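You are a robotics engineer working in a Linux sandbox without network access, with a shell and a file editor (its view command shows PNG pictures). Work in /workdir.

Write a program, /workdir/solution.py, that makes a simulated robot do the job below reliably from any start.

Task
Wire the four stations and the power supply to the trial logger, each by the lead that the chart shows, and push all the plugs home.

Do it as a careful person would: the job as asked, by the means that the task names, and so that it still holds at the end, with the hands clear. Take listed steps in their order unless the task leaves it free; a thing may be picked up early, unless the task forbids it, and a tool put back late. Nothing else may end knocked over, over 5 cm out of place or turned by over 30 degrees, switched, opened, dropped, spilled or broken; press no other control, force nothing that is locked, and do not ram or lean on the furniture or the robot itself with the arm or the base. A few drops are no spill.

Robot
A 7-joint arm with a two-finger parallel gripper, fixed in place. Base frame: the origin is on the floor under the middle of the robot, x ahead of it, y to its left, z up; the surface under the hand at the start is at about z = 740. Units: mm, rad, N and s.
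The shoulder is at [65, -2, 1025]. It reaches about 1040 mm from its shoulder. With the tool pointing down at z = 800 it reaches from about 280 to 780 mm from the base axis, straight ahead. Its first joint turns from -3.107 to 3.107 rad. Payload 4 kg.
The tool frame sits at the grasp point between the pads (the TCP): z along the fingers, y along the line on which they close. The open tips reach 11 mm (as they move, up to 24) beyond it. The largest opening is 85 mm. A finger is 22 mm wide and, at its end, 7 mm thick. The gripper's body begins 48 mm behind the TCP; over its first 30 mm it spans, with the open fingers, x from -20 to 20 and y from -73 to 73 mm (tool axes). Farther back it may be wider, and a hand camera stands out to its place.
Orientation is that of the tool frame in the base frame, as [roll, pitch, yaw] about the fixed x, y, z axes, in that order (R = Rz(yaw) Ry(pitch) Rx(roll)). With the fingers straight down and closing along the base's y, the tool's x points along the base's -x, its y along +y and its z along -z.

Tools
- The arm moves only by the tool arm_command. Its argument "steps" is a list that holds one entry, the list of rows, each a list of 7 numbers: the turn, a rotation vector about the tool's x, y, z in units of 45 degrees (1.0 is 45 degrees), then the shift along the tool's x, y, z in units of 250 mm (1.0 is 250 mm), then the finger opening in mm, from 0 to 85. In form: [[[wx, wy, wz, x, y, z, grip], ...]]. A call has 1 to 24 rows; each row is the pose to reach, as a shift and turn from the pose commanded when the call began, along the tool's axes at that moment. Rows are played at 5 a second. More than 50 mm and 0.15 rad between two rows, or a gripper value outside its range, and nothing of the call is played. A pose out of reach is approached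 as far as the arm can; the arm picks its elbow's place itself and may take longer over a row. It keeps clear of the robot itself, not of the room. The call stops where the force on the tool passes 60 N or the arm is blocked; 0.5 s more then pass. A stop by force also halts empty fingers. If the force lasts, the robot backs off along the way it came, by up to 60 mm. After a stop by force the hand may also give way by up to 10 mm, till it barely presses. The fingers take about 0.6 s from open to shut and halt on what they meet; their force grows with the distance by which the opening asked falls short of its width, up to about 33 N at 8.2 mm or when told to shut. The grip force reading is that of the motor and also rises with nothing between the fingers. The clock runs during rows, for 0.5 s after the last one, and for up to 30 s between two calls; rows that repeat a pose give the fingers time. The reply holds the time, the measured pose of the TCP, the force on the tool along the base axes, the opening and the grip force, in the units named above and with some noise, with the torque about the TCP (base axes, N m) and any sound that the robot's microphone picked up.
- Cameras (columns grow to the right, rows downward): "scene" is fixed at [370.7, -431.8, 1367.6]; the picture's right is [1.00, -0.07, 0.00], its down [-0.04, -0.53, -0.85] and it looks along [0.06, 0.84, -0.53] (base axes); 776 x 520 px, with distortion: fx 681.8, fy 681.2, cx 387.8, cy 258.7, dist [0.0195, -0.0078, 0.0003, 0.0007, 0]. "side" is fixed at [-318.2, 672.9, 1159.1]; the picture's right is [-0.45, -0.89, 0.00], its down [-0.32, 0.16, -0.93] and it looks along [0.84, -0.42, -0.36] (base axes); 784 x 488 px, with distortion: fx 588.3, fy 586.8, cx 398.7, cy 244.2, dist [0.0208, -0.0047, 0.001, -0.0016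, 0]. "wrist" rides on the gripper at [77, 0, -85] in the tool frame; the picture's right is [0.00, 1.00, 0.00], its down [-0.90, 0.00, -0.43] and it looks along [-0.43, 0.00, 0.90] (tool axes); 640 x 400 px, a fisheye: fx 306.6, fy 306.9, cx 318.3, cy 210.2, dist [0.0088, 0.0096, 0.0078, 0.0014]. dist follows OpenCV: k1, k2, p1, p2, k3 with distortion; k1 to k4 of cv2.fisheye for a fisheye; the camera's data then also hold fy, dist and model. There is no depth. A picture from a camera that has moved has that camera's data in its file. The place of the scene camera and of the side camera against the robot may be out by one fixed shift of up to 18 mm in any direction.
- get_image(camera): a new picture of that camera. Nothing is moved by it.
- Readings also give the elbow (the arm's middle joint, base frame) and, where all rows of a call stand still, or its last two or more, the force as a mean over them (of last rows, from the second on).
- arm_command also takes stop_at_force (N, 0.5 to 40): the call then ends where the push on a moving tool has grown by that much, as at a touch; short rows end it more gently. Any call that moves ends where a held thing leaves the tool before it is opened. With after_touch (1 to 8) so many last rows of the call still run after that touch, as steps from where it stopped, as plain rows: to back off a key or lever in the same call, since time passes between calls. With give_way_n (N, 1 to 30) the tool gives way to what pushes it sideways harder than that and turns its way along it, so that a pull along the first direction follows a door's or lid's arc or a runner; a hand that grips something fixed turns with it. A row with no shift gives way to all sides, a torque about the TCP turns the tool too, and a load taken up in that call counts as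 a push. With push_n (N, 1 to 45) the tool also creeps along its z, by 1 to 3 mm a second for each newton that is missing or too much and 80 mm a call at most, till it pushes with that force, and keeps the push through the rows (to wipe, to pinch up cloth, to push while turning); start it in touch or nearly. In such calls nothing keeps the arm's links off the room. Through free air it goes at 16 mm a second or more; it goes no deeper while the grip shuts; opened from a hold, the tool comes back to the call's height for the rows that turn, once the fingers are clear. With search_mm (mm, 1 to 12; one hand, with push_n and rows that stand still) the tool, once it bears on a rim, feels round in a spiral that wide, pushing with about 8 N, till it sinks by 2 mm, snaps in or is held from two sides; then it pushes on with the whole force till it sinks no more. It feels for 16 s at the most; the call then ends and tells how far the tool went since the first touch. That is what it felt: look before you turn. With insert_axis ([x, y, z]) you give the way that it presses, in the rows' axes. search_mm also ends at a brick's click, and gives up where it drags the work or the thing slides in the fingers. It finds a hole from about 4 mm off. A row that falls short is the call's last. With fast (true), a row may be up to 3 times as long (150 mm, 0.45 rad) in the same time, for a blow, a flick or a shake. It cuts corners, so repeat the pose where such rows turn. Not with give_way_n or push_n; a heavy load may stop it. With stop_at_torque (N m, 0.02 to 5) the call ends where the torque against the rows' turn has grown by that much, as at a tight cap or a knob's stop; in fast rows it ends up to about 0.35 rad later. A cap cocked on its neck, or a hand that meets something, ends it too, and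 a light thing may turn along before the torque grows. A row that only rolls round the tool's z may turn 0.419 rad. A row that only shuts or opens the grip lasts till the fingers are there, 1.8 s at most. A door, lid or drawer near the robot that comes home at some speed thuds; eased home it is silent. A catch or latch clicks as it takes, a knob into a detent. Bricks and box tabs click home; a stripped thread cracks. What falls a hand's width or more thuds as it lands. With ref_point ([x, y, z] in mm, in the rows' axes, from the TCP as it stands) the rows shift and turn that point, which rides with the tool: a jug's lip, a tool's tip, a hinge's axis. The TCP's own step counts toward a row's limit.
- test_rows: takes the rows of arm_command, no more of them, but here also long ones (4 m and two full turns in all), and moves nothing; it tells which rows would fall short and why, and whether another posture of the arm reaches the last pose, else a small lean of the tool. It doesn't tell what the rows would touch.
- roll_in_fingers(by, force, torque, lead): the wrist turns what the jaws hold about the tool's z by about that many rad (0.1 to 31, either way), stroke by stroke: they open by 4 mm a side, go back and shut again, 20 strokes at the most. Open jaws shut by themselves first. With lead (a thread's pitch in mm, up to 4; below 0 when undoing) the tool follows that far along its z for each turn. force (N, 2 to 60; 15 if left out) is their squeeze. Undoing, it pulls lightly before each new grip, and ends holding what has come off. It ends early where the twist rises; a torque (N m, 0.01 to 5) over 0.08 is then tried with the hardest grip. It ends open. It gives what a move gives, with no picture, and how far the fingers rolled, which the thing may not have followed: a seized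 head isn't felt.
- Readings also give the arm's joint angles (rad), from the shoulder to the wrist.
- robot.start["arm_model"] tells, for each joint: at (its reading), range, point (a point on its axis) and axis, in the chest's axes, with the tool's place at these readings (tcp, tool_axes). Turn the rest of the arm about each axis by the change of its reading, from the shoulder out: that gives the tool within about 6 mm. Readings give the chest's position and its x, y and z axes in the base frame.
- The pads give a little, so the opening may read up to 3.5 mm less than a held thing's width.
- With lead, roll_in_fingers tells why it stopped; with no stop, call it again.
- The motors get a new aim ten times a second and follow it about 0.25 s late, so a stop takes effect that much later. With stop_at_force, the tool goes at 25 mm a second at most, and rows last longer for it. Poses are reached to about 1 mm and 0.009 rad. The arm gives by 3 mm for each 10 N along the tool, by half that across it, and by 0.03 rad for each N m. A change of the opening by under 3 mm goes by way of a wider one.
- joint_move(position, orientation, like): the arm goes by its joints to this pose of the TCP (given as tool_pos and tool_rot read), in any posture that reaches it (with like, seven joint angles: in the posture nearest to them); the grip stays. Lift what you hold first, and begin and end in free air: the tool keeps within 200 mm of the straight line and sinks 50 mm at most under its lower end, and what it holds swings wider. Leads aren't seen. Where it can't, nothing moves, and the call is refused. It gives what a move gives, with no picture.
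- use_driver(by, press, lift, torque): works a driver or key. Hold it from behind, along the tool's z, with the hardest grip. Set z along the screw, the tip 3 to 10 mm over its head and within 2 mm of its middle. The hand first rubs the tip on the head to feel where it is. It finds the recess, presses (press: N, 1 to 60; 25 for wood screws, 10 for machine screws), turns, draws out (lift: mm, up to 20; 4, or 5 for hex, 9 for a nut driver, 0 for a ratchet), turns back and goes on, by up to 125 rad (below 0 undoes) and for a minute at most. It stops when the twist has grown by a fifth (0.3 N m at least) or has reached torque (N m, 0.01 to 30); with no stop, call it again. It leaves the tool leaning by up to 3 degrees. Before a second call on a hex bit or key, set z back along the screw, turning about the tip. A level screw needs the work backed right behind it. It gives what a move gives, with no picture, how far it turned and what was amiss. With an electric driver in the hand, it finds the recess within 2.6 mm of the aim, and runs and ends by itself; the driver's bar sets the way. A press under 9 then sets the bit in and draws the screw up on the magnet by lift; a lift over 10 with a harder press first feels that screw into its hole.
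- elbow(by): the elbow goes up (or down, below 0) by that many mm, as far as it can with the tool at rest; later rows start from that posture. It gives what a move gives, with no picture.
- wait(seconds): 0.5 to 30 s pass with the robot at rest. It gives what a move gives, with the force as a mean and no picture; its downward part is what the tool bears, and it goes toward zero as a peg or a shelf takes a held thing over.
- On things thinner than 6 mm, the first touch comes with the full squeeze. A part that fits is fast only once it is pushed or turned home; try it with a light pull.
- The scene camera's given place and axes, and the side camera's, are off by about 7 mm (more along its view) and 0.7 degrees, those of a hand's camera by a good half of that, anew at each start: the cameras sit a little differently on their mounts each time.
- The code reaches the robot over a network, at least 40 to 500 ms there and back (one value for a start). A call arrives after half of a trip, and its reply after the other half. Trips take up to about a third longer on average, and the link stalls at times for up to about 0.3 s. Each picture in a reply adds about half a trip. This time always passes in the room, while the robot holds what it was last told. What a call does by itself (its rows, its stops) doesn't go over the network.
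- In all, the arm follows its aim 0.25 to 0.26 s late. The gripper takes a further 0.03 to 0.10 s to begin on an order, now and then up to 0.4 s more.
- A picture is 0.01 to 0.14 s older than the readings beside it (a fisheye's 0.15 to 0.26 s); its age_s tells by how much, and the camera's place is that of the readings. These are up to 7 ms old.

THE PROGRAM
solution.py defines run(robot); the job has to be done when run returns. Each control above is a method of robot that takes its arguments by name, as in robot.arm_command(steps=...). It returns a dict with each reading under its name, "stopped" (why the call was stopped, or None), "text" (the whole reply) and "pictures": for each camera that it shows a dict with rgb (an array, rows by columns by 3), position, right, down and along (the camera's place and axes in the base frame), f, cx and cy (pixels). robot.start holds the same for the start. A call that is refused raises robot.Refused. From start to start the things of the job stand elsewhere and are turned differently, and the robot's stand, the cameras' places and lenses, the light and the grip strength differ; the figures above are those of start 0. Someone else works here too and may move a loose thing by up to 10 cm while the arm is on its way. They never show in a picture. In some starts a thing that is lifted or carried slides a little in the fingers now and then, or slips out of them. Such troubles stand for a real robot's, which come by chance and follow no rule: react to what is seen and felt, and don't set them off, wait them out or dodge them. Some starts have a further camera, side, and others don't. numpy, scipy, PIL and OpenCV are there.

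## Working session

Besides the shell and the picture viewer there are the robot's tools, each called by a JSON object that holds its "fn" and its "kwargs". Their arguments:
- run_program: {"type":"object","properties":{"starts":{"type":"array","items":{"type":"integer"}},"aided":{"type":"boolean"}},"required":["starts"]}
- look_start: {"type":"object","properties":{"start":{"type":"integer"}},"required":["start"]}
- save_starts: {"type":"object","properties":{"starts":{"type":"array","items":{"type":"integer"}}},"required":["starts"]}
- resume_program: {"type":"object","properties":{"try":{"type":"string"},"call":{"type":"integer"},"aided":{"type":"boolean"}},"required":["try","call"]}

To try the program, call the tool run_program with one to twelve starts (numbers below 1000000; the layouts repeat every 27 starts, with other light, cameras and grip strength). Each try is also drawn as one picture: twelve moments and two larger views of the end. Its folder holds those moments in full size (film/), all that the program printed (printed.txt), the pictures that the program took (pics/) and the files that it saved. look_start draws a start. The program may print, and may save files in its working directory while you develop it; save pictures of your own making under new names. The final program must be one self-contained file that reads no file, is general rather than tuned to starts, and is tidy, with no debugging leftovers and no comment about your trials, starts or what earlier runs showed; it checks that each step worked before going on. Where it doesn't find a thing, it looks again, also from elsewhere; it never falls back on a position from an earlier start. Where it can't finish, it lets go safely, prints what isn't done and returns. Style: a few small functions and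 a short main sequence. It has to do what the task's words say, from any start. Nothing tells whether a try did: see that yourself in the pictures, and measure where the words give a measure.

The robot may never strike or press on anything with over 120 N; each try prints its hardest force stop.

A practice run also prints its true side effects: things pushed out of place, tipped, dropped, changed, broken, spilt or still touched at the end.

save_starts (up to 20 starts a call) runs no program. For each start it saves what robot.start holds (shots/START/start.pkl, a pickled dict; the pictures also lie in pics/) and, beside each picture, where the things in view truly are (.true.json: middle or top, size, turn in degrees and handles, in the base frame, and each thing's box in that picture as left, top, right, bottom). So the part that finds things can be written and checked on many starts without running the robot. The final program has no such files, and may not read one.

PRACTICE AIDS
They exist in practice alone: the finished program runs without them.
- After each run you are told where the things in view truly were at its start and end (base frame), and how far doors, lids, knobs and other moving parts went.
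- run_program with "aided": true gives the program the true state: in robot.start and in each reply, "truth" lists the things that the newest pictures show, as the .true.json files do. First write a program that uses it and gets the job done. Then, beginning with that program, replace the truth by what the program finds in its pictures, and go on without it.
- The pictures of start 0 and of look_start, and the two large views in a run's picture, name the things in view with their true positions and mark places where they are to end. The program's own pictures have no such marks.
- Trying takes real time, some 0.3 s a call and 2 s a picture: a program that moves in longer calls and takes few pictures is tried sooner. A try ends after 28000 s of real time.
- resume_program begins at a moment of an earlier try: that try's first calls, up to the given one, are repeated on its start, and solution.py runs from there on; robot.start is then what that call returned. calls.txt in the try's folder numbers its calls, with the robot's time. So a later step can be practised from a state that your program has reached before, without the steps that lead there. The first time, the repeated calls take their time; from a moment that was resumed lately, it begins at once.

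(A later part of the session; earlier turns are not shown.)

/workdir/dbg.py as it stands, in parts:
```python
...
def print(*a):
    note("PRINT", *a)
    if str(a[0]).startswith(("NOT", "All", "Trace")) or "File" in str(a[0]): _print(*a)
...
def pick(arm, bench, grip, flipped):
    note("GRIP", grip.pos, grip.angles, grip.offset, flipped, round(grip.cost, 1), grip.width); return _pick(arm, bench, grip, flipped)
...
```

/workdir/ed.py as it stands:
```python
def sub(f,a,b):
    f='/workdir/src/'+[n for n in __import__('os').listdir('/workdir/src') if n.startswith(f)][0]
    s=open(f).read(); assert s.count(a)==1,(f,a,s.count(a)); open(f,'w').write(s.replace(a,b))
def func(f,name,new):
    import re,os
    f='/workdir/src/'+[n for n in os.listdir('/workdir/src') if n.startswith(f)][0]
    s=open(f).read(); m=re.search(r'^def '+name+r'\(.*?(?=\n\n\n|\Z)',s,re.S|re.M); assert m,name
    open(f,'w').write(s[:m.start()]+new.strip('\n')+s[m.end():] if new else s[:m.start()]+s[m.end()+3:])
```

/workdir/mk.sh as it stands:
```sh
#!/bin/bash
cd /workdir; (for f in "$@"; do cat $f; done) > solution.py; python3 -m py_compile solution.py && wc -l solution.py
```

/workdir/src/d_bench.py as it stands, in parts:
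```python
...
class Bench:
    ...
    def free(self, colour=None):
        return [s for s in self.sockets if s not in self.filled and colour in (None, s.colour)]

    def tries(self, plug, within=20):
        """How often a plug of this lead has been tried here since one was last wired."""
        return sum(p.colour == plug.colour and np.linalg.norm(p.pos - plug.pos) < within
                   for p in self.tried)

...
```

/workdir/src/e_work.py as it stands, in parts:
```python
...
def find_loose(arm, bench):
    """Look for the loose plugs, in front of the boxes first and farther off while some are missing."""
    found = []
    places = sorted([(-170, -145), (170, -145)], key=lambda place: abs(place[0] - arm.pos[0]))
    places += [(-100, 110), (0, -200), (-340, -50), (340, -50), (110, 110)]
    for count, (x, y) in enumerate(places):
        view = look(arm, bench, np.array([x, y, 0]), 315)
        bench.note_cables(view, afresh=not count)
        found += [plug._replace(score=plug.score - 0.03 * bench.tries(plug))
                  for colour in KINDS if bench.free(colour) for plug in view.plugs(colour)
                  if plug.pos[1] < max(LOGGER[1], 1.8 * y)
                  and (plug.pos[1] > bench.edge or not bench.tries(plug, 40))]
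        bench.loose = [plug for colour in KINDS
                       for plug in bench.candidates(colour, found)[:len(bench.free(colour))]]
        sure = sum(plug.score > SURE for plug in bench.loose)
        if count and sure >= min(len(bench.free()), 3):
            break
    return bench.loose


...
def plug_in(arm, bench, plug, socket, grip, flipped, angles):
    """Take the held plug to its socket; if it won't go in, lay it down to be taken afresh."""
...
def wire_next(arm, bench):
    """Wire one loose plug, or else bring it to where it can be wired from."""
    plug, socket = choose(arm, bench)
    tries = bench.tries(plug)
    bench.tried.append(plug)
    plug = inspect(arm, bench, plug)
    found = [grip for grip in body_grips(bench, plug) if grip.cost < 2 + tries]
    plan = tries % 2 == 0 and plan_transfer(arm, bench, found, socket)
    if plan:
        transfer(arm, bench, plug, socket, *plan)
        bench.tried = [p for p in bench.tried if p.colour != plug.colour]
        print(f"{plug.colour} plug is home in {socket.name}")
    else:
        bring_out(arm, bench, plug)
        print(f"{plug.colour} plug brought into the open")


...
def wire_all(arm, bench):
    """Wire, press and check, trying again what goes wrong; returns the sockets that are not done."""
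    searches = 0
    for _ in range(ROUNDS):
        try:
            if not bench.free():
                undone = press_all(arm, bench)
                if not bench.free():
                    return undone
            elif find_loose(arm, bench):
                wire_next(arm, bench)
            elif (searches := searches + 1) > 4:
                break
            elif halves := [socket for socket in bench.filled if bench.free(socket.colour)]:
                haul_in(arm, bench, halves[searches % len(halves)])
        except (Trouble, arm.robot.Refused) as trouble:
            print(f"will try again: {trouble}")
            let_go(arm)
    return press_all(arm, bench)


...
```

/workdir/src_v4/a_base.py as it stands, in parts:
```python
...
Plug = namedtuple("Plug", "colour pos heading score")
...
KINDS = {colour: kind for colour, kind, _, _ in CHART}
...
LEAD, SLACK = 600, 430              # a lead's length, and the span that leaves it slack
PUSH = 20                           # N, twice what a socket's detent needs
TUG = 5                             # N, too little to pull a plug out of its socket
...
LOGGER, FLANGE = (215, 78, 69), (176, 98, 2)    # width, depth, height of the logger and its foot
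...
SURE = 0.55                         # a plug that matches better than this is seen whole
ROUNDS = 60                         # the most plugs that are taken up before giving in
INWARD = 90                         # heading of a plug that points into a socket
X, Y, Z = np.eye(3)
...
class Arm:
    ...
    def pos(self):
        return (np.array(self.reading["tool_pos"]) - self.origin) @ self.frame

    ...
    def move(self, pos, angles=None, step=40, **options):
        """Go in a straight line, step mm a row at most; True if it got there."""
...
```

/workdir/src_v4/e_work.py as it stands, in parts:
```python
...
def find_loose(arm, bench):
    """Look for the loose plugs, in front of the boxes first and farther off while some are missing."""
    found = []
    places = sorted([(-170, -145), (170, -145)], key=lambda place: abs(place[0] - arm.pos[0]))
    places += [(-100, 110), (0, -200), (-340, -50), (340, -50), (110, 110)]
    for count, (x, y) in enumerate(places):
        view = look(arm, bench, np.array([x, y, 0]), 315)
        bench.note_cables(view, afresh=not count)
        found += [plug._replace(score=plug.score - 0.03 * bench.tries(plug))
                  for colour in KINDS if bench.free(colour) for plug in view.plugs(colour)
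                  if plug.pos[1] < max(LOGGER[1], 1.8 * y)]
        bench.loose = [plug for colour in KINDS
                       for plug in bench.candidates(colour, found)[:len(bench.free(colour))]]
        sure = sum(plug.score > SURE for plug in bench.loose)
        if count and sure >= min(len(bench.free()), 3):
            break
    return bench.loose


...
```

```bash
cd /workdir && python3 sm.py runs/026_start9 runs/026_start19 runs/026_start22 runs/026_start2 | cut -c1-200; for r in 9 19 22; do echo == $r; python3 sm.py runs/026_start$r 0 900 | grep -n "haul_in\|LOOSE\|plug_in" | grep -v settle | cut -c1-150 | head -32; done
```

```text
== 026_start9 gl[15,7] 
   116s gF #21(-18,-214,-107,0.49) G2,0 L43 => green lead is caught on something gF 
    => All tens are home. 358s
== 026_start19 gF[8,0] 
   259s gl #23(77,-144,-152,0.81) G8,-19 => green did not go into CH 3 gl[15,7] 
    => All tens are home. 394s
== 026_start22 gF[15,7] 
   134s gl #21(153,-197,-105,0.45) G2,0 L37 => green lead is caught on something 
   206s gl #30(154,-198,-104,0.47) G10,0 L36 => green lead is caught on something 
   272s gl #39(156,-191,-107,0.5) G2,0 L73 => green lead is caught on something 
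   343s gl #48(160,-196,-104,0.46) G2,0 L73 => green lead is caught on something gl[15,-7] 
    => All tens are home. 589s
== 026_start2 gl[15,7] gF[15,7] 
    => All tens are home. 175s
== 9
28:LOOSE g(-91,-171,1,0.88) g(-92,-135,2,0.88) -> green CH 3
39:move<go<carry<plug_in t69 p[-101.4 -131.9 84.4] a[1.6 15.4 6.8] F[-0.1 0.1 0.1] gap 14.4 
40:move<go<carry<plug_in t75 p[2.5 -67.1 83.9] a[89.5 14.9 -0.1] F[-1.1 -1.5 0.7] gap 14.0 thud 
41:move<plug_in t76 p[-0.7 -67.7 60.8] a[90.1 14.9 -0.1] F[-0.1 -0.1 0.5] gap 14.0 
43:move<push_home<plug_in t79 p[0.6 -48.6 61.3] a[89.8 15.2 0.2] F[2.8 -1.4 -0.3] gap 14.0 
44:move<push_home<plug_in t82 p[1.2 -23.3 61.6] a[90.1 14.4 0.3] F[2.7 -1.5 -1.2] gap 14.0 snap STOP 14: force; the commanded po
45:set_grip<let_go<plug_in t84 p[0.1 -23.1 61.3] a[90.6 15. -0. ] F[0.6 -0.2 -0.1] gap 20.8 
46:move<let_go<plug_in t86 p[0.2 -23.5 106.2] a[90.6 15.1 -0. ] F[-1.3 0.2 0.4] gap 20.8 
62:LOOSE g(-16,-212,-103,0.46) -> green FORCE
98:move<pick<haul_in t189 p[1.1 -23.4 77.2] a[89.8 14.9 0.1] F[0.5 0.1 0.7] gap 21.4 
99:move<pick<haul_in t191 p[1. -22.3 62.7] a[89.8 14.9 0.1] F[-0.4 -0.1 0.1] gap 21.4 
100:set_grip<pick<haul_in t192 p[1.2 -22.8 62.7] a[89.9 15.3 0.3] F[-1.2 0.6 -0.2] gap 14.2 
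101:move<haul_in t196 p[1.7 -66.7 63. ] a[90. 15.3 0.2] F[-0.3 -0.1 -0.7] gap 14.2 pop 
102:move<haul_in t222 p[198.8 -21. 669. ] a[90.2 54.8 0.3] F[0.1 -0.4 -0.5] gap 14.2 
103:move<go<carry<plug_in t248 p[-3.5 -66.3 86.1] a[89.9 15.3 -0.1] F[-0.3 0.7 -0.1] gap 14.2 
104:move<plug_in<haul_in t249 p[1.8 -66.8 61.6] a[89.9 14.8 -0.4] F[0. -0.7 0.5] gap 14.2 
107:move<push_home<plug_in<haul_in t253 p[1.2 -49.3 62.5] a[90.2 15.1 0.3] F[0.9 -0.2 0. ] gap 14.2 STOP 7: force; the commanded pos
108:push_home<plug_in<haul_in t262 p[2.2 -28. 64.2] a[90.5 13.3 -1.2] F[0.7 -6.1 2.5] gap 14.2 [5.2, 3.8, 1.4] STOP 3: it sank and bears again, or is 
109:move<push_home<plug_in<haul_in t263 p[1.4 -29.9 60.8] a[90.5 19.1 -0.1] F[-0.3 -2.3 3.9] gap 14.2 
110:move<push_home<plug_in<haul_in t264 p[1.2 -28.4 61.1] a[90.1 18.8 0.1] F[-2.3 0.8 2.8] gap 14.2 STOP 5: force; the commanded pos
111:move<push_home<plug_in<haul_in t267 p[1.4 -23.2 61.8] a[90.2 18. -0.4] F[-1.8 2. 3.1] gap 14.2 snap STOP 9: force; the commanded pos
112:set_grip<let_go<plug_in<haul_in t268 p[1.4 -23.4 60.7] a[90.2 18.4 -0.2] F[-0.1 0.3 0.4] gap 20.7 
113:move<let_go<plug_in<haul_in t270 p[1.5 -22.8 105.4] a[90.2 18.5 -0.1] F[-0.2 -0.2 -0.7] gap 20.7 
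118:LOOSE g(139,-66,42,0.81) -> green FORCE
127:move<go<carry<plug_in t292 p[133.8 -72.8 81.5] a[43.6 15.1 0. ] F[0.7 -0.6 -1.1] gap 14.2 
128:move<go<carry<plug_in t296 p[198.2 2.7 80.5] a[89.7 14.7 -0.2] F[-0.2 0.5 -0.1] gap 14.2 
129:move<plug_in t298 p[199.9 1.5 60.8] a[90.2 15.1 -0. ] F[-1. -0.4 0.5] gap 14.2 
132:move<push_home<plug_in t302 p[199.4 15.5 58.5] a[89.8 14.8 0. ] F[-0.4 -0.2 -0.7] gap 14.2 STOP 7: force; the commanded pos
133:push_home<plug_in t307 p[201. 24.9 63.1] a[90.3 15. -0.3] F[-0.8 -7.2 1.4] gap 14.2 [7.0, 5.5, 3.9] STOP 3: it sank and bears again, or is held fr
134:move<push_home<plug_in t308 p[200.7 23.5 57.5] a[90.2 21.5 0.2] F[0.1 -0.1 1.9] gap 14.2 
135:move<push_home<plug_in t311 p[200.9 43.7 56.4] a[90.2 21.1 0.1] F[0.1 -0.2 0.4] gap 14.2 snap STOP 12: force; the commanded po
136:set_grip<let_go<plug_in t312 p[201. 43.7 57.4] a[89.6 21.7 -0.2] F[0.1 -0. -0.1] gap 20.6 
== 19
28:LOOSE g(-147,-155,7,0.91) g(-152,-119,7,0.90) -> green FORCE
39:move<go<carry<plug_in t83 p[-155.8 -123.3 112.6] a[6.9 7.9 -0.3] F[0. -0.3 -0.1] gap 14.2 
40:move<go<carry<plug_in t99 p[198.3 5.9 107.1] a[89.7 7.9 -0.1] F[0.1 -0.7 -0.8] gap 14.2 
41:move<plug_in t102 p[201.8 0.9 59.5] a[90.1 7.8 -0.1] F[-0.2 -0.1 -0.2] gap 14.2 
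44:move<push_home<plug_in t106 p[200.4 21.3 59.4] a[89.8 7.9 0. ] F[1.9 -0.4 -0.2] gap 14.2 STOP 7: force; the commanded pos
45:push_home<plug_in t116 p[201.6 41.1 59.6] a[90.3 7.4 -1.4] F[1.8 -6.5 1.1] gap 14.2 [5.1, 3.6, 0.4] STOP 3: it sank and bears again, or is held fro
46:move<push_home<plug_in t119 p[201.4 47.1 59.5] a[90.5 7.3 -0.6] F[-1.1 -2.1 0.2] gap 14.2 snap STOP 7: force; the commanded pos
47:set_grip<let_go<plug_in t120 p[202.6 47.3 59.5] a[90.3 7.6 -0.4] F[0.1 -0.5 0.2] gap 20.8 
48:move<let_go<plug_in t123 p[201.8 46.8 104.8] a[90.3 7.6 -0.4] F[-0.9 -0.2 0. ] gap 20.8 
66:move<pick<haul_in t159 p[203.9 47.4 75.1] a[90. 8. 0.1] F[0. -0.4 0.5] gap 20.8 
69:move<pick<haul_in t163 p[200.4 46.1 59.5] a[90.1 7.9 0.1] F[0.1 0.4 -0.9] gap 20.8 
70:set_grip<pick<haul_in t164 p[200.5 46.2 59.8] a[89.6 8. 0.1] F[0.1 -0.2 -0.2] gap 13.9 
71:move<haul_in t168 p[200.1 2.2 60.5] a[89.8 7.9 -0.2] F[0.2 1.1 0.5] gap 13.9 pop 
72:move<haul_in t195 p[-1.9 -93.6 668.8] a[90.1 55. 0.1] F[0.1 0.2 0.1] gap 13.9 
73:move<go<carry<plug_in t221 p[202.2 5.9 82.9] a[90.1 8.2 0.2] F[-0.4 0.1 0.3] gap 13.9 
74:move<plug_in<haul_in t222 p[201. 2.5 58.3] a[90.1 7.9 -0.2] F[-0.1 -0.2 0.6] gap 13.9 
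77:move<push_home<plug_in<haul_in t227 p[199.1 17.3 59.1] a[90.1 8.2 0.2] F[0.2 -0.1 0. ] gap 13.9 STOP 7: force; the commanded pos
78:push_home<plug_in<haul_in t246 p[202.5 39.1 60.9] a[91.5 6.5 -1.5] F[-0.3 -7.2 0.6] gap 13.9 [5.0, 2.2, 0.9] 
79:move<push_home<plug_in<haul_in t248 p[201.9 46.4 60.1] a[90.6 6.8 -1.2] F[0.5 -3.3 1.5] gap 13.9 snap STOP 8: force; the commanded pos
80:set_grip<let_go<plug_in<haul_in t250 p[201.8 46.4 60. ] a[90.6 6.9 -1.2] F[0. -0.3 -0.2] gap 20.8 
81:move<let_go<plug_in<haul_in t253 p[203.8 47.2 104.7] a[91.1 6.9 -1.2] F[-0.6 -1.1 -0.1] gap 20.8 
86:LOOSE g(76,-143,-152,0.85) -> green CH 3
97:move<go<carry<plug_in t279 p[80.6 -134.2 85.6] a[-151.7 7.9 -18.8] F[0.4 1.5 -0.2] gap 13.7 
98:move<go<carry<plug_in t284 p[-1.3 -64.1 84.5] a[89.8 8.2 0.3] F[-0.6 0.6 -0.6] gap 13.7 
99:move<plug_in t286 p[-0.2 -64.2 62.7] a[89.7 8. -0.2] F[0.7 0.4 -0.6] gap 13.7 
100:move<push_home<plug_in t288 p[-0. -46.2 64.4] a[90.1 8. -0.2] F[2. 0. -0.6] gap 13.7 
101:move<push_home<plug_in t291 p[1. -36.8 64.8] a[90.1 7.7 -0.2] F[0.3 -3.1 0.6] gap 13.7 STOP 8: force; the commanded pos
102:move<push_home<plug_in t293 p[0.9 -28.2 61.2] a[90. 6.6 0.2] F[1. 3.8 -5.2] gap 13.7 STOP 9: force; the commanded pos
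103:move<plug_in t296 p[-0.6 -66.5 62.9] a[90.1 6.3 0.2] F[0.4 0.3 -0.6] gap 13.7 
106:move<put_down<plug_in t303 p[41.9 -88.1 30. ] a[90.1 8.1 0.2] F[-0.6 0.3 -0.5] gap 13.7 
107:set_grip<let_go<put_down<plug_in t304 p[41.8 -87.9 30. ] a[89.6 8.1 0.1] F[0.1 0. -0.2] gap 20.8 
108:move<let_go<put_down<plug_in t308 p[40.1 -88.6 107.7] a[89.7 8.1 0.2] F[0. -0.1 0.1] gap 20.8 
== 22
28:LOOSE g(-131,-128,11,0.90) g(-123,-164,11,0.89) -> green FORCE
39:move<go<carry<plug_in t75 p[-138.5 -125.9 113.6] a[11.3 14.9 7.1] F[0.5 -0.4 -0.3] gap 14.4 
40:move<go<carry<plug_in t91 p[200.4 -2.6 114.1] a[89.9 15. -0.2] F[-0.2 -0.1 -0.1] gap 14.0 thud 
41:move<plug_in t93 p[200. -0.2 61.1] a[89.9 15. -0.2] F[0.6 -0.6 0.4] gap 14.0 
44:move<push_home<plug_in t97 p[199.3 16.9 61.4] a[89.7 14.6 -0. ] F[-0.4 -3. 0.4] gap 14.0 
45:move<push_home<plug_in t101 p[199.9 44.9 62.4] a[90.1 14.6 -0.3] F[0.3 -1.3 -0.4] gap 14.0 snap STOP 14: force; the commanded po
46:set_grip<let_go<plug_in t102 p[199.8 44.8 62.4] a[90.1 15. -0.1] F[-0. -0.1 0. ] gap 20.8 
47:move<let_go<plug_in t105 p[199.8 45.6 105.1] a[90.1 15. -0.1] F[-0.4 -0.2 0. ] gap 20.8 
63:LOOSE g(156,-192,-102,0.46) -> green CH 3
97:LOOSE g(157,-192,-102,0.41) -> green CH 3
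131:LOOSE g(156,-191,-107,0.38) -> green CH 3
166:LOOSE g(162,-192,-103,0.35) -> green CH 3
201:move<pick<haul_in t416 p[198.7 44.4 78.7] a[90. 15.1 -0. ] F[0.8 -0.5 0.1] gap 21.3 
204:move<pick<haul_in t419 p[200. 42.8 62.7] a[89.9 14.7 -0.2] F[-0.5 -0.1 0.4] gap 21.3 
205:set_grip<pick<haul_in t421 p[200.2 42.7 62.7] a[89.9 14.7 -0.2] F[0.3 0. 0.1] gap 14.4 
206:move<haul_in t424 p[199.9 -1.5 62.8] a[90.1 14.8 -0.3] F[-0. 0.3 0.1] gap 14.4 pop 
207:move<haul_in t451 p[-1. -90.7 670.9] a[89.9 55.1 -0.2] F[-0.1 -0.9 0.1] gap 14.4 
208:move<go<carry<plug_in t477 p[201.5 -1.7 83.8] a[90. 14.8 0.4] F[-0.8 0.4 0.1] gap 14.0 
209:move<plug_in<haul_in t478 p[201.3 0.7 62.3] a[90. 15.1 -0.1] F[0.1 0.8 0.2] gap 14.0 
212:move<push_home<plug_in<haul_in t483 p[199.7 16.5 62. ] a[90.1 15.1 -0. ] F[-0.1 -0.8 -0.6] gap 14.0 STOP 7: force; the commanded pos
213:push_home<plug_in<haul_in t494 p[200.2 37.4 63.9] a[89.9 13.1 -1. ] F[-0.1 -6.6 2.1] gap 14.0 [4.1, 3.7, 1.6] STOP 3: it sank and bears again, or 
214:move<push_home<plug_in<haul_in t495 p[200.1 36. 60.8] a[90. 17.5 -0.4] F[-0.7 0.7 0.5] gap 14.0 
215:move<push_home<plug_in<haul_in t497 p[200.1 40.1 61.7] a[90.3 16.8 -0.3] F[-0.3 4.2 0.3] gap 14.0 STOP 5: force; the commanded pos
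216:move<push_home<plug_in<haul_in t499 p[200.7 44.1 62.5] a[90.5 15.4 -0.9] F[0.4 -2.6 2.3] gap 14.0 snap STOP 8: force; the commanded pos
217:set_grip<let_go<plug_in<haul_in t501 p[200.9 44.9 61.2] a[90.5 15.6 -0.8] F[-0.2 -0.5 0.5] gap 20.5 
218:move<let_go<plug_in<haul_in t503 p[200.2 44.9 106.2] a[90.4 15.6 -0.7] F[-0.1 0.1 0.3] gap 20.5 
223:LOOSE g(49,-159,173,0.86) -> green CH 3
234:move<go<carry<plug_in t531 p[57.1 -155.2 81.5] a[173.3 14.7 -7.5] F[-0.6 0.5 -0.4] gap 14.2 
235:move<go<carry<plug_in t536 p[-0.8 -68.6 84.6] a[89.9 15.3 -0.3] F[-0.4 -0.6 -0.5] gap 14.2 
236:move<plug_in t537 p[0.2 -67. 60.7] a[89.9 15.1 0.1] F[0.1 1.4 -0.3] gap 14.2 
237:move<push_home<plug_in t540 p[-0.1 -47.9 60.5] a[90. 15. 0.1] F[0.8 0.1 -0.1] gap 14.2 
238:move<push_home<plug_in t543 p[-0. -20.8 60.6] a[90.2 14.4 -0.1] F[-0.5 -1.2 -0.9] gap 14.2 snap STOP 14: force; the commanded po
```

```bash
cd /workdir && python3 - <<'E'
from ed import *
sub('e','''                  if plug.pos[1] < max(LOGGER[1], 1.8 * y)
                  and (plug.pos[1] > bench.edge or not bench.tries(plug, 40))]
''','''                  if plug.pos[1] < max(LOGGER[1], 1.8 * y)]
''')
func('e','haul_in','''
def haul_in(arm, bench, free):
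    """Fetch the lost plug for a free socket: unplug its lead, lift it all clear and plug it in again."""
    socket = next(s for s in bench.filled if s.colour == free.colour)
    kind, (grip, flipped) = KINDS[socket.colour], bench.filled[socket]
    pick(arm, bench, grip, flipped)
    del bench.filled[socket]
    arm.move(arm.pos - (kind.pin + 14) * Y, step=3, stop_at_force=PUSH)
    top = np.array([np.clip(free.pos[0], -220, 220), free.pos[1] - 90, LEAD + 70])
    arm.move(top, (INWARD, 55, 0), stop_at_force=TUG)
    plug = Plug(socket.colour, np.r_[socket.pos[:2], kind.height / 2], INWARD, 1)
    plug_in(arm, bench, plug, socket, grip, flipped, grip.angles)
    print(f"{socket.colour} lead hauled in")
''')
sub('e','''    bench.tried.append(plug)
    plug = inspect''','''    bench.tried.append(plug)
    hangs = plug.pos[1] < bench.edge + 10 and plug.score < SURE and tries % 2 == 1
    if socket in bench.half_wired() and (hangs or bench.tries(plug, np.inf) % PATIENCE == 0):
        return haul_in(arm, bench, socket)
    plug = inspect''')
sub('e','''            elif halves := [socket for socket in bench.filled if bench.free(socket.colour)]:
                haul_in(arm, bench, halves[searches % len(halves)])
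''','''            elif lost := bench.half_wired():
                haul_in(arm, bench, lost[searches % len(lost)])
''')
sub('d','''    def tries(self''','''    def half_wired(self):
        """The free sockets of the leads that have one end plugged in."""
        return [socket for socket in self.free() if len(self.free(socket.colour)) == 1]

    def tries(self''')
sub('a','''INWARD = 90 ''','''PATIENCE = 9                        # after so many tries a plug is fetched by its lead's other end
INWARD = 90 ''')
E
./mk.sh src/*.py dbg.py
```

```text
1243 solution.py
```

{"fn": "run_program", "kwargs": {"starts": [405,408,411,412,414,416,417,422,427,429,430,452]}}

```text
start 405: the program ran to its end; ended at 923 s after 375 calls; force stops 0; side effects: none; picture: runs/027_start405/film.png
truly, at the start (base frame, mm): red lead middle [260.0, 497.0, 742.0]; red plug middle [349.0, 365.0, 747.0], turned -139.0 degrees; red plug middle [376.0, 389.0, 747.0], turned -139.0 degrees; yellow lead middle [234.0, 637.0, 742.0]; yellow plug middle [310.0, 498.0, 747.0], turned -145.0 degrees; yellow plug middle [340.0, 519.0, 747.0], turned -145.0 degrees; green lead middle [186.0, 429.0, 742.0]; green plug middle [297.0, 315.0, 747.0], turned -129.0 degrees; green plug middle [320.0, 343.0, 747.0], turned -129.0 degrees; blue lead middle [474.0, 123.0, 742.0]; blue plug middle [362.0, 221.0, 746.0], turned 42.0 degrees; blue plug middle [389.0, 245.0, 746.0], turned 41.0 degrees; white lead middle [677.0, 163.0, 742.0]; white plug middle [558.0, 240.0, 747.0], turned 64.0 degrees; white plug middle [573.0, 272.0, 747.0], turned 64.0 degrees
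truly, at the end (base frame, mm): red lead middle [231.0, 458.0, 755.0]; red plug middle [274.0, 634.0, 780.0], turned -45.0 degrees; red plug middle [385.0, 428.0, 780.0], turned -46.0 degrees; yellow lead middle [259.0, 396.0, 755.0]; yellow plug middle [414.0, 399.0, 780.0], turned -45.0 degrees; yellow plug middle [344.0, 563.0, 780.0], turned -45.0 degrees; green lead middle [451.0, 205.0, 757.0]; green plug middle [631.0, 277.0, 780.0], turned -45.0 degrees; green plug middle [442.0, 371.0, 780.0], turned -45.0 degrees; blue lead middle [540.0, 195.0, 762.0]; blue plug middle [463.0, 335.0, 780.0], turned -45.0 degrees; blue plug middle [694.0, 199.0, 780.0], turned -45.0 degrees; white lead middle [558.0, 128.0, 756.0]; white plug middle [491.0, 307.0, 780.0], turned -44.0 degrees; white plug middle [765.0, 128.0, 780.0], turned -45.0 degrees; wiring chart middle [705.0, 558.0, 873.0], turned -52.0 degrees
All ten plugs are home.

start 408: the program ran to its end; ended at 1011 s after 407 calls; force stops 0; side effects: none; picture: runs/027_start408/film.png
truly, at the start (base frame, mm): red lead middle [335.0, 449.0, 753.0]; red plug middle [418.0, 313.0, 747.0], turned 145.0 degrees; red plug middle [446.0, 338.0, 747.0], turned 157.0 degrees; yellow lead middle [246.0, 539.0, 743.0]; yellow plug middle [359.0, 466.0, 747.0], turned -106.0 degrees; yellow plug middle [408.0, 472.0, 747.0], turned -119.0 degrees; green lead middle [307.0, 356.0, 742.0]; green plug middle [381.0, 214.0, 747.0], turned -147.0 degrees; green plug middle [409.0, 236.0, 747.0], turned -147.0 degrees; blue lead middle [628.0, -27.0, 742.0]; blue plug middle [537.0, 91.0, 746.0], turned 31.0 degrees; blue plug middle [568.0, 109.0, 746.0], turned 31.0 degrees; white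 lead middle [613.0, 114.0, 742.0]; white plug middle [476.0, 170.0, 747.0], turned 60.0 degrees; white plug middle [494.0, 201.0, 747.0], turned 60.0 degrees
truly, at the end (base frame, mm): red lead middle [310.0, 391.0, 758.0]; red plug middle [344.0, 564.0, 780.0], turned 172.0 degrees; red plug middle [456.0, 357.0, 780.0], turned -45.0 degrees; yellow lead middle [323.0, 335.0, 756.0]; yellow plug middle [484.0, 329.0, 780.0], turned -45.0 degrees; yellow plug middle [415.0, 493.0, 780.0], turned -45.0 degrees; green lead middle [522.0, 134.0, 757.0]; green plug middle [701.0, 206.0, 780.0], turned -45.0 degrees; green plug middle [513.0, 300.0, 780.0], turned -45.0 degrees; blue lead middle [572.0, 95.0, 759.0]; blue plug middle [534.0, 265.0, 780.0], turned -45.0 degrees; blue plug middle [765.0, 128.0, 780.0], turned -45.0 degrees; white lead middle [633.0, 52.0, 754.0]; white plug middle [562.0, 237.0, 780.0], turned -45.0 degrees; white plug middle [836.0, 58.0, 780.0], turned -44.0 degrees; wiring chart middle [670.0, 551.0, 873.0], turned -45.0 degrees
All ten plugs are home.

start 411: the program ran to its end; ended at 953 s after 427 calls; force stops 0; side effects: none; picture: runs/027_start411/film.png
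truly, at the start (base frame, mm): red lead middle [388.0, 362.0, 742.0]; red plug middle [488.0, 242.0, 747.0], turned -140.0 degrees; red plug middle [516.0, 265.0, 747.0], turned -140.0 degrees; yellow lead middle [308.0, 513.0, 742.0]; yellow plug middle [411.0, 392.0, 747.0], turned -133.0 degrees; yellow plug middle [436.0, 418.0, 747.0], turned -133.0 degrees; green lead middle [259.0, 339.0, 742.0]; green plug middle [378.0, 233.0, 747.0], turned -125.0 degrees; green plug middle [399.0, 262.0, 747.0], turned -125.0 degrees; blue lead middle [594.0, 72.0, 742.0]; blue plug middle [469.0, 139.0, 746.0], turned 69.0 degrees; blue plug middle [482.0, 173.0, 746.0], turned 69.0 degrees; white lead middle [699.0, 41.0, 742.0]; white plug middle [583.0, 134.0, 747.0], turned 44.0 degrees; white plug middle [608.0, 159.0, 747.0], turned 44.0 degrees
truly, at the end (base frame, mm): red lead middle [332.0, 329.0, 756.0]; red plug middle [491.0, 322.0, 780.0], turned -45.0 degrees; red plug middle [380.0, 528.0, 780.0], turned -45.0 degrees; yellow lead middle [360.0, 297.0, 757.0]; yellow plug middle [520.0, 293.0, 780.0], turned -45.0 degrees; yellow plug middle [450.0, 458.0, 780.0], turned -45.0 degrees; green lead middle [555.0, 101.0, 757.0]; green plug middle [737.0, 171.0, 780.0], turned -45.0 degrees; green plug middle [548.0, 265.0, 780.0], turned -45.0 degrees; blue lead middle [643.0, 94.0, 765.0]; blue plug middle [569.0, 229.0, 780.0], turned -45.0 degrees; blue plug middle [800.0, 93.0, 780.0], turned -45.0 degrees; white lead middle [664.0, 20.0, 756.0]; white plug middle [597.0, 201.0, 780.0], turned -45.0 degrees; white plug middle [871.0, 22.0, 780.0], turned -44.0 degrees; two-way radio middle [506.0, 930.0, 832.0], turned -35.0 degrees
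All ten plugs are home.

start 412: the program ran to its end; ended at 953 s after 441 calls; force stops 0; side effects: none; picture: runs/027_start412/film.png
truly, at the start (base frame, mm): red lead middle [395.0, 323.0, 742.0]; red plug middle [504.0, 207.0, 747.0], turned -130.0 degrees; red plug middle [528.0, 235.0, 747.0], turned -130.0 degrees; yellow lead middle [519.0, 398.0, 742.0]; yellow plug middle [626.0, 379.0, 747.0], turned -147.0 degrees; yellow plug middle [656.0, 399.0, 747.0], turned -147.0 degrees; green lead middle [304.0, 288.0, 742.0]; green plug middle [421.0, 180.0, 747.0], turned -126.0 degrees; green plug middle [442.0, 209.0, 747.0], turned -126.0 degrees; blue lead middle [690.0, -42.0, 743.0]; blue plug middle [555.0, 37.0, 746.0], turned 56.0 degrees; blue plug middle [586.0, 51.0, 746.0], turned 57.0 degrees; white lead middle [680.0, 24.0, 743.0]; white plug middle [581.0, 139.0, 747.0], turned 37.0 degrees; white plug middle [613.0, 152.0, 747.0], turned 36.0 degrees
truly, at the end (base frame, mm): red lead middle [357.0, 303.0, 756.0]; red plug middle [527.0, 286.0, 780.0], turned -45.0 degrees; red plug middle [415.0, 493.0, 780.0], turned -46.0 degrees; yellow lead middle [505.0, 265.0, 766.0]; yellow plug middle [555.0, 258.0, 780.0], turned -44.0 degrees; yellow plug middle [486.0, 422.0, 780.0], turned -45.0 degrees; green lead middle [593.0, 63.0, 760.0]; green plug middle [772.0, 136.0, 780.0], turned -45.0 degrees; green plug middle [583.0, 230.0, 780.0], turned -45.0 degrees; blue lead middle [692.0, 67.0, 772.0]; blue plug middle [835.0, 58.0, 780.0], turned -46.0 degrees; blue plug middle [605.0, 193.0, 780.0], turned -42.0 degrees; white lead middle [720.0, 15.0, 758.0]; white plug middle [906.0, -13.0, 780.0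], turned -45.0 degrees; white plug middle [633.0, 166.0, 780.0], turned -44.0 degrees; wiring chart middle [810.0, 503.0, 873.0], turned -44.0 degrees
NOT DONE: no plug is seen home in CH 2

start 414: the program ran to its end; ended at 883 s after 343 calls; force stops 0; side effects: none; picture: runs/027_start414/film.png
truly, at the start (base frame, mm): red lead middle [367.0, 379.0, 742.0]; red plug middle [462.0, 255.0, 747.0], turned -144.0 degrees; red plug middle [491.0, 277.0, 747.0], turned -144.0 degrees; yellow lead middle [327.0, 500.0, 742.0]; yellow plug middle [429.0, 378.0, 747.0], turned -133.0 degrees; yellow plug middle [454.0, 405.0, 747.0], turned -133.0 degrees; green lead middle [270.0, 328.0, 742.0]; green plug middle [373.0, 206.0, 747.0], turned -134.0 degrees; green plug middle [398.0, 232.0, 747.0], turned -134.0 degrees; blue lead middle [643.0, 28.0, 742.0]; blue plug middle [509.0, 92.0, 746.0], turned 57.0 degrees; blue plug middle [528.0, 122.0, 746.0], turned 57.0 degrees; white lead middle [748.0, 38.0, 742.0]; white plug middle [650.0, 150.0, 747.0], turned 34.0 degrees; white plug middle [680.0, 170.0, 747.0], turned 34.0 degrees
truly, at the end (base frame, mm): red lead middle [337.0, 354.0, 756.0]; red plug middle [380.0, 528.0, 780.0], turned -45.0 degrees; red plug middle [491.0, 322.0, 780.0], turned -46.0 degrees; yellow lead middle [365.0, 289.0, 756.0]; yellow plug middle [520.0, 293.0, 780.0], turned -45.0 degrees; yellow plug middle [450.0, 457.0, 780.0], turned -45.0 degrees; green lead middle [557.0, 100.0, 758.0]; green plug middle [737.0, 171.0, 780.0], turned -45.0 degrees; green plug middle [548.0, 265.0, 780.0], turned -45.0 degrees; blue lead middle [632.0, 88.0, 767.0]; blue plug middle [569.0, 229.0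, 780.0], turned -44.0 degrees; blue plug middle [800.0, 93.0, 781.0], turned -46.0 degrees; white lead middle [664.0, 21.0, 756.0]; white plug middle [597.0, 201.0, 780.0], turned -46.0 degrees; white plug middle [871.0, 22.0, 780.0], turned -44.0 degrees; wiring chart middle [769.0, 543.0, 873.0], turned -51.0 degrees
All ten plugs are home.

start 416: the program ran to its end; ended at 1216 s after 455 calls; force stops 0; side effects: none; picture: runs/027_start416/film.png
truly, at the start (base frame, mm): red lead middle [303.0, 349.0, 752.0]; red plug middle [414.0, 238.0, 747.0], turned -153.0 degrees; red plug middle [443.0, 270.0, 747.0], turned -145.0 degrees; yellow lead middle [222.0, 510.0, 742.0]; yellow plug middle [340.0, 404.0, 747.0], turned -125.0 degrees; yellow plug middle [361.0, 433.0, 747.0], turned -125.0 degrees; green lead middle [247.0, 340.0, 743.0]; green plug middle [333.0, 205.0, 747.0], turned -138.0 degrees; green plug middle [358.0, 229.0, 747.0], turned -135.0 degrees; blue lead middle [635.0, 6.0, 743.0]; blue plug middle [492.0, 45.0, 746.0], turned 68.0 degrees; blue plug middle [505.0, 74.0, 746.0], turned 62.0 degrees; white lead middle [671.0, 44.0, 743.0]; white plug middle [540.0, 110.0, 747.0], turned 58.0 degrees; white plug middle [556.0, 142.0, 747.0], turned 54.0 degrees
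truly, at the end (base frame, mm): red lead middle [260.0, 332.0, 754.0]; red plug middle [421.0, 322.0, 780.0], turned -45.0 degrees; red plug middle [309.0, 528.0, 780.0], turned -45.0 degrees; yellow lead middle [283.0, 312.0, 758.0]; yellow plug middle [449.0, 293.0, 780.0], turned -45.0 degrees; yellow plug middle [380.0, 458.0, 780.0], turned -45.0 degrees; green lead middle [486.0, 99.0, 758.0]; green plug middle [666.0, 171.0, 780.0], turned -45.0 degrees; green plug middle [477.0, 265.0, 780.0], turned -45.0 degrees; blue lead middle [538.0, 58.0, 755.0]; blue plug middle [498.0, 229.0, 780.0], turned -45.0 degrees; blue plug middle [730.0, 93.0, 780.0], turned -45.0 degrees; white lead middle [591.0, 20.0, 757.0]; white plug middle [526.0, 201.0, 779.0], turned -45.0 degrees; white plug middle [800.0, 22.0, 780.0], turned -44.0 degrees; wiring chart middle [656.0, 529.0, 873.0], turned -55.0 degrees
All ten plugs are home.

start 417: the program ran to its end; ended at 1193 s after 466 calls; force stops 0; side effects: none; picture: runs/027_start417/film.png
truly, at the start (base frame, mm): red lead middle [337.0, 435.0, 743.0]; red plug middle [418.0, 299.0, 747.0], turned -143.0 degrees; red plug middle [447.0, 320.0, 747.0], turned -143.0 degrees; yellow lead middle [237.0, 573.0, 742.0]; yellow plug middle [340.0, 451.0, 747.0], turned -133.0 degrees; yellow plug middle [365.0, 478.0, 747.0], turned -133.0 degrees; green lead middle [277.0, 413.0, 742.0]; green plug middle [333.0, 264.0, 747.0], turned -153.0 degrees; green plug middle [365.0, 280.0, 747.0], turned -153.0 degrees; blue lead middle [592.0, 27.0, 742.0]; blue plug middle [493.0, 138.0, 746.0], turned 35.0 degrees; blue plug middle [522.0, 158.0, 746.0], turned 35.0 degrees; white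 lead middle [584.0, 135.0, 742.0]; white plug middle [478.0, 242.0, 747.0], turned 24.0 degrees; white plug middle [511.0, 257.0, 747.0], turned 24.0 degrees
truly, at the end (base frame, mm): red lead middle [311.0, 432.0, 759.0]; red plug middle [421.0, 392.0, 780.0], turned -45.0 degrees; red plug middle [309.0, 599.0, 780.0], turned -46.0 degrees; yellow lead middle [294.0, 363.0, 757.0]; yellow plug middle [449.0, 364.0, 780.0], turned -45.0 degrees; yellow plug middle [380.0, 528.0, 780.0], turned -45.0 degrees; green lead middle [489.0, 170.0, 757.0]; green plug middle [666.0, 242.0, 780.0], turned -45.0 degrees; green plug middle [477.0, 336.0, 780.0], turned -45.0 degrees; blue lead middle [536.0, 130.0, 758.0]; blue plug middle [498.0, 300.0, 780.0], turned -45.0 degrees; blue plug middle [729.0, 163.0, 780.0], turned -45.0 degrees; white lead middle [610.0, 118.0, 760.0]; white plug middle [800.0, 93.0, 780.0], turned -45.0 degrees; white plug middle [527.0, 272.0, 780.0], turned -45.0 degrees; wiring chart middle [602.0, 596.0, 873.0], turned -51.0 degrees
All ten plugs are home.

start 422: the program ran to its end; ended at 1253 s after 529 calls; force stops 0; side effects: none; picture: runs/027_start422/film.png
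truly, at the start (base frame, mm): red lead middle [334.0, 405.0, 743.0]; red plug middle [427.0, 281.0, 747.0], turned -144.0 degrees; red plug middle [458.0, 300.0, 747.0], turned -137.0 degrees; yellow lead middle [319.0, 533.0, 742.0]; yellow plug middle [419.0, 409.0, 747.0], turned -135.0 degrees; yellow plug middle [444.0, 435.0, 747.0], turned -135.0 degrees; green lead middle [290.0, 395.0, 743.0]; green plug middle [354.0, 243.0, 747.0], turned -150.0 degrees; green plug middle [380.0, 270.0, 747.0], turned -156.0 degrees; blue lead middle [575.0, 24.0, 743.0]; blue plug middle [468.0, 122.0, 746.0], turned 40.0 degrees; blue plug middle [490.0, 150.0, 746.0], turned 36.0 degrees; white lead middle [620.0, 36.0, 743.0]; white plug middle [539.0, 161.0, 747.0], turned 33.0 degrees; white plug middle [571.0, 175.0, 747.0], turned 26.0 degrees
truly, at the end (base frame, mm): red lead middle [327.0, 330.0, 757.0]; red plug middle [491.0, 322.0, 780.0], turned -45.0 degrees; red plug middle [380.0, 528.0, 780.0], turned -45.0 degrees; yellow lead middle [359.0, 299.0, 758.0]; yellow plug middle [520.0, 294.0, 780.0], turned -45.0 degrees; yellow plug middle [450.0, 457.0, 780.0], turned -45.0 degrees; green lead middle [546.0, 112.0, 755.0]; green plug middle [737.0, 171.0, 780.0], turned -44.0 degrees; green plug middle [548.0, 265.0, 780.0], turned -45.0 degrees; blue lead middle [669.0, 79.0, 764.0]; blue plug middle [569.0, 229.0, 779.0], turned -45.0 degrees; blue plug middle [800.0, 93.0, 780.0], turned -45.0 degrees; white lead middle [693.0, 50.0, 771.0]; white plug middle [871.0, 22.0, 781.0], turned -44.0 degrees; white plug middle [597.0, 201.0, 780.0], turned -45.0 degrees; wiring chart middle [765.0, 549.0, 873.0], turned -61.0 degrees
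All ten plugs are home.

start 427: the program ran to its end; ended at 775 s after 346 calls; force stops 0; side effects: none; picture: runs/027_start427/film.png
truly, at the start (base frame, mm): red lead middle [301.0, 507.0, 742.0]; red plug middle [398.0, 381.0, 747.0], turned -136.0 degrees; red plug middle [423.0, 406.0, 747.0], turned -136.0 degrees; yellow lead middle [313.0, 605.0, 742.0]; yellow plug middle [403.0, 474.0, 747.0], turned -139.0 degrees; yellow plug middle [430.0, 498.0, 747.0], turned -139.0 degrees; green lead middle [200.0, 444.0, 742.0]; green plug middle [321.0, 341.0, 747.0], turned -124.0 degrees; green plug middle [341.0, 371.0, 747.0], turned -124.0 degrees; blue lead middle [540.0, 58.0, 728.0]; blue plug middle [483.0, 194.0, 746.0], turned 15.0 degrees; blue plug middle [518.0, 203.0, 746.0], turned 15.0 degrees; white lead middle [648.0, 185.0, 742.0]; white plug middle [525.0, 269.0, 747.0], turned 49.0 degrees; white plug middle [549.0, 296.0, 747.0], turned 49.0 degrees
truly, at the end (base frame, mm): red lead middle [286.0, 445.0, 756.0]; red plug middle [456.0, 428.0, 780.0], turned -45.0 degrees; red plug middle [344.0, 634.0, 780.0], turned -45.0 degrees; yellow lead middle [330.0, 393.0, 758.0]; yellow plug middle [484.0, 400.0, 780.0], turned -45.0 degrees; yellow plug middle [415.0, 563.0, 780.0], turned -45.0 degrees; green lead middle [521.0, 206.0, 758.0]; green plug middle [702.0, 277.0, 780.0], turned -45.0 degrees; green plug middle [513.0, 371.0, 780.0], turned -45.0 degrees; blue lead middle [572.0, 165.0, 757.0]; blue plug middle [534.0, 336.0, 780.0], turned -45.0 degrees; blue plug middle [764.0, 199.0, 780.0], turned -46.0 degrees; white lead middle [675.0, 151.0, 761.0]; white plug middle [836.0, 128.0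, 780.0], turned -44.0 degrees; white plug middle [562.0, 307.0, 780.0], turned -44.0 degrees; wiring chart middle [711.0, 641.0, 873.0], turned -35.0 degrees
All ten plugs are home.

start 429: the program ran to its end; ended at 1336 s after 552 calls; force stops 0; side effects: none; picture: runs/027_start429/film.png
truly, at the start (base frame, mm): red lead middle [301.0, 423.0, 742.0]; red plug middle [408.0, 305.0, 747.0], turned -131.0 degrees; red plug middle [432.0, 333.0, 747.0], turned -131.0 degrees; yellow lead middle [278.0, 556.0, 742.0]; yellow plug middle [388.0, 441.0, 747.0], turned -130.0 degrees; yellow plug middle [411.0, 469.0, 747.0], turned -130.0 degrees; green lead middle [241.0, 345.0, 742.0]; green plug middle [362.0, 242.0, 747.0], turned -124.0 degrees; green plug middle [382.0, 272.0, 747.0], turned -124.0 degrees; blue lead middle [658.0, 47.0, 742.0]; blue plug middle [514.0, 85.0, 746.0], turned 68.0 degrees; blue plug middle [527.0, 118.0, 746.0], turned 68.0 degrees; white lead middle [494.0, 90.0, 742.0]; white plug middle [449.0, 228.0, 747.0], turned 11.0 degrees; white plug middle [485.0, 235.0, 747.0], turned 11.0 degrees
truly, at the end (base frame, mm): red lead middle [300.0, 386.0, 757.0]; red plug middle [344.0, 564.0, 780.0], turned -45.0 degrees; red plug middle [456.0, 357.0, 780.0], turned -45.0 degrees; yellow lead middle [330.0, 323.0, 756.0]; yellow plug middle [484.0, 329.0, 780.0], turned -45.0 degrees; yellow plug middle [415.0, 493.0, 780.0], turned -45.0 degrees; green lead middle [520.0, 136.0, 757.0]; green plug middle [701.0, 207.0, 780.0], turned -45.0 degrees; green plug middle [513.0, 300.0, 780.0], turned -45.0 degrees; blue lead middle [583.0, 108.0, 757.0]; blue plug middle [765.0, 128.0, 781.0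], turned -45.0 degrees; blue plug middle [534.0, 265.0, 780.0], turned -45.0 degrees; white lead middle [653.0, 92.0, 758.0]; white plug middle [562.0, 237.0, 780.0], turned -45.0 degrees; white plug middle [836.0, 58.0, 780.0], turned -44.0 degrees; two-way radio middle [470.0, 965.0, 832.0], turned -35.0 degrees
All ten plugs are home.

start 430: the program ran to its end; ended at 909 s after 368 calls; force stops 0; side effects: none; picture: runs/027_start430/film.png
truly, at the start (base frame, mm): red lead middle [254.0, 466.0, 742.0]; red plug middle [362.0, 349.0, 747.0], turned -131.0 degrees; red plug middle [385.0, 376.0, 747.0], turned -131.0 degrees; yellow lead middle [279.0, 590.0, 742.0]; yellow plug middle [366.0, 456.0, 747.0], turned -140.0 degrees; yellow plug middle [394.0, 479.0, 747.0], turned -140.0 degrees; green lead middle [226.0, 396.0, 742.0]; green plug middle [330.0, 275.0, 747.0], turned -133.0 degrees; green plug middle [354.0, 301.0, 747.0], turned -133.0 degrees; blue lead middle [526.0, 96.0, 742.0]; blue plug middle [413.0, 193.0, 746.0], turned 42.0 degrees; blue plug middle [440.0, 217.0, 746.0], turned 42.0 degrees; white lead middle [681.0, 143.0, 742.0]; white plug middle [537.0, 180.0, 747.0], turned 69.0 degrees; white plug middle [550.0, 213.0, 747.0], turned 69.0 degrees
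truly, at the end (base frame, mm): red lead middle [250.0, 411.0, 757.0]; red plug middle [421.0, 392.0, 780.0], turned -44.0 degrees; red plug middle [309.0, 599.0, 780.0], turned -45.0 degrees; yellow lead middle [295.0, 357.0, 758.0]; yellow plug middle [449.0, 364.0, 780.0], turned -45.0 degrees; yellow plug middle [380.0, 528.0, 780.0], turned -45.0 degrees; green lead middle [487.0, 170.0, 758.0]; green plug middle [666.0, 242.0, 780.0], turned -46.0 degrees; green plug middle [477.0, 336.0, 780.0], turned -45.0 degrees; blue lead middle [572.0, 162.0, 765.0]; blue plug middle [498.0, 300.0, 780.0], turned -45.0 degrees; blue plug middle [729.0, 164.0, 780.0], turned -46.0 degrees; white lead middle [592.0, 91.0, 757.0]; white plug middle [527.0, 272.0, 780.0], turned -44.0 degrees; white plug middle [800.0, 93.0, 780.0], turned -45.0 degrees; wiring chart middle [699.0, 526.0, 873.0], turned -25.0 degrees
All ten plugs are home.

start 452: the program ran to its end; ended at 1130 s after 462 calls; force stops 0; side effects: none; picture: runs/027_start452/film.png
truly, at the start (base frame, mm): red lead middle [296.0, 458.0, 744.0]; red plug middle [419.0, 365.0, 747.0], turned -118.0 degrees; red plug middle [444.0, 391.0, 747.0], turned -119.0 degrees; yellow lead middle [312.0, 602.0, 742.0]; yellow plug middle [409.0, 476.0, 747.0], turned -136.0 degrees; yellow plug middle [435.0, 501.0, 747.0], turned -136.0 degrees; green lead middle [324.0, 460.0, 745.0]; green plug middle [357.0, 311.0, 747.0], turned -154.0 degrees; green plug middle [404.0, 317.0, 747.0], turned -145.0 degrees; blue lead middle [671.0, 84.0, 742.0]; blue plug middle [540.0, 155.0, 746.0], turned 54.0 degrees; blue plug middle [561.0, 184.0, 746.0], turned 54.0 degrees; white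 lead middle [716.0, 142.0, 742.0]; white plug middle [617.0, 253.0, 747.0], turned 35.0 degrees; white plug middle [647.0, 273.0, 747.0], turned 35.0 degrees
truly, at the end (base frame, mm): red lead middle [279.0, 455.0, 762.0]; red plug middle [456.0, 428.0, 780.0], turned -45.0 degrees; red plug middle [344.0, 634.0, 780.0], turned -46.0 degrees; yellow lead middle [331.0, 416.0, 759.0]; yellow plug middle [415.0, 564.0, 780.0], turned -45.0 degrees; yellow plug middle [484.0, 399.0, 780.0], turned -45.0 degrees; green lead middle [498.0, 243.0, 759.0]; green plug middle [701.0, 277.0, 780.0], turned -45.0 degrees; green plug middle [512.0, 371.0, 780.0], turned -45.0 degrees; blue lead middle [581.0, 163.0, 758.0]; blue plug middle [534.0, 335.0, 780.0], turned -44.0 degrees; blue plug middle [765.0, 199.0, 780.0], turned -45.0 degrees; white lead middle [623.0, 127.0, 757.0]; white plug middle [562.0, 307.0, 780.0], turned -45.0 degrees; white plug middle [836.0, 128.0, 780.0], turned -44.0 degrees; wiring chart middle [657.0, 657.0, 873.0], turned -50.0 degrees
All ten plugs are home.
```

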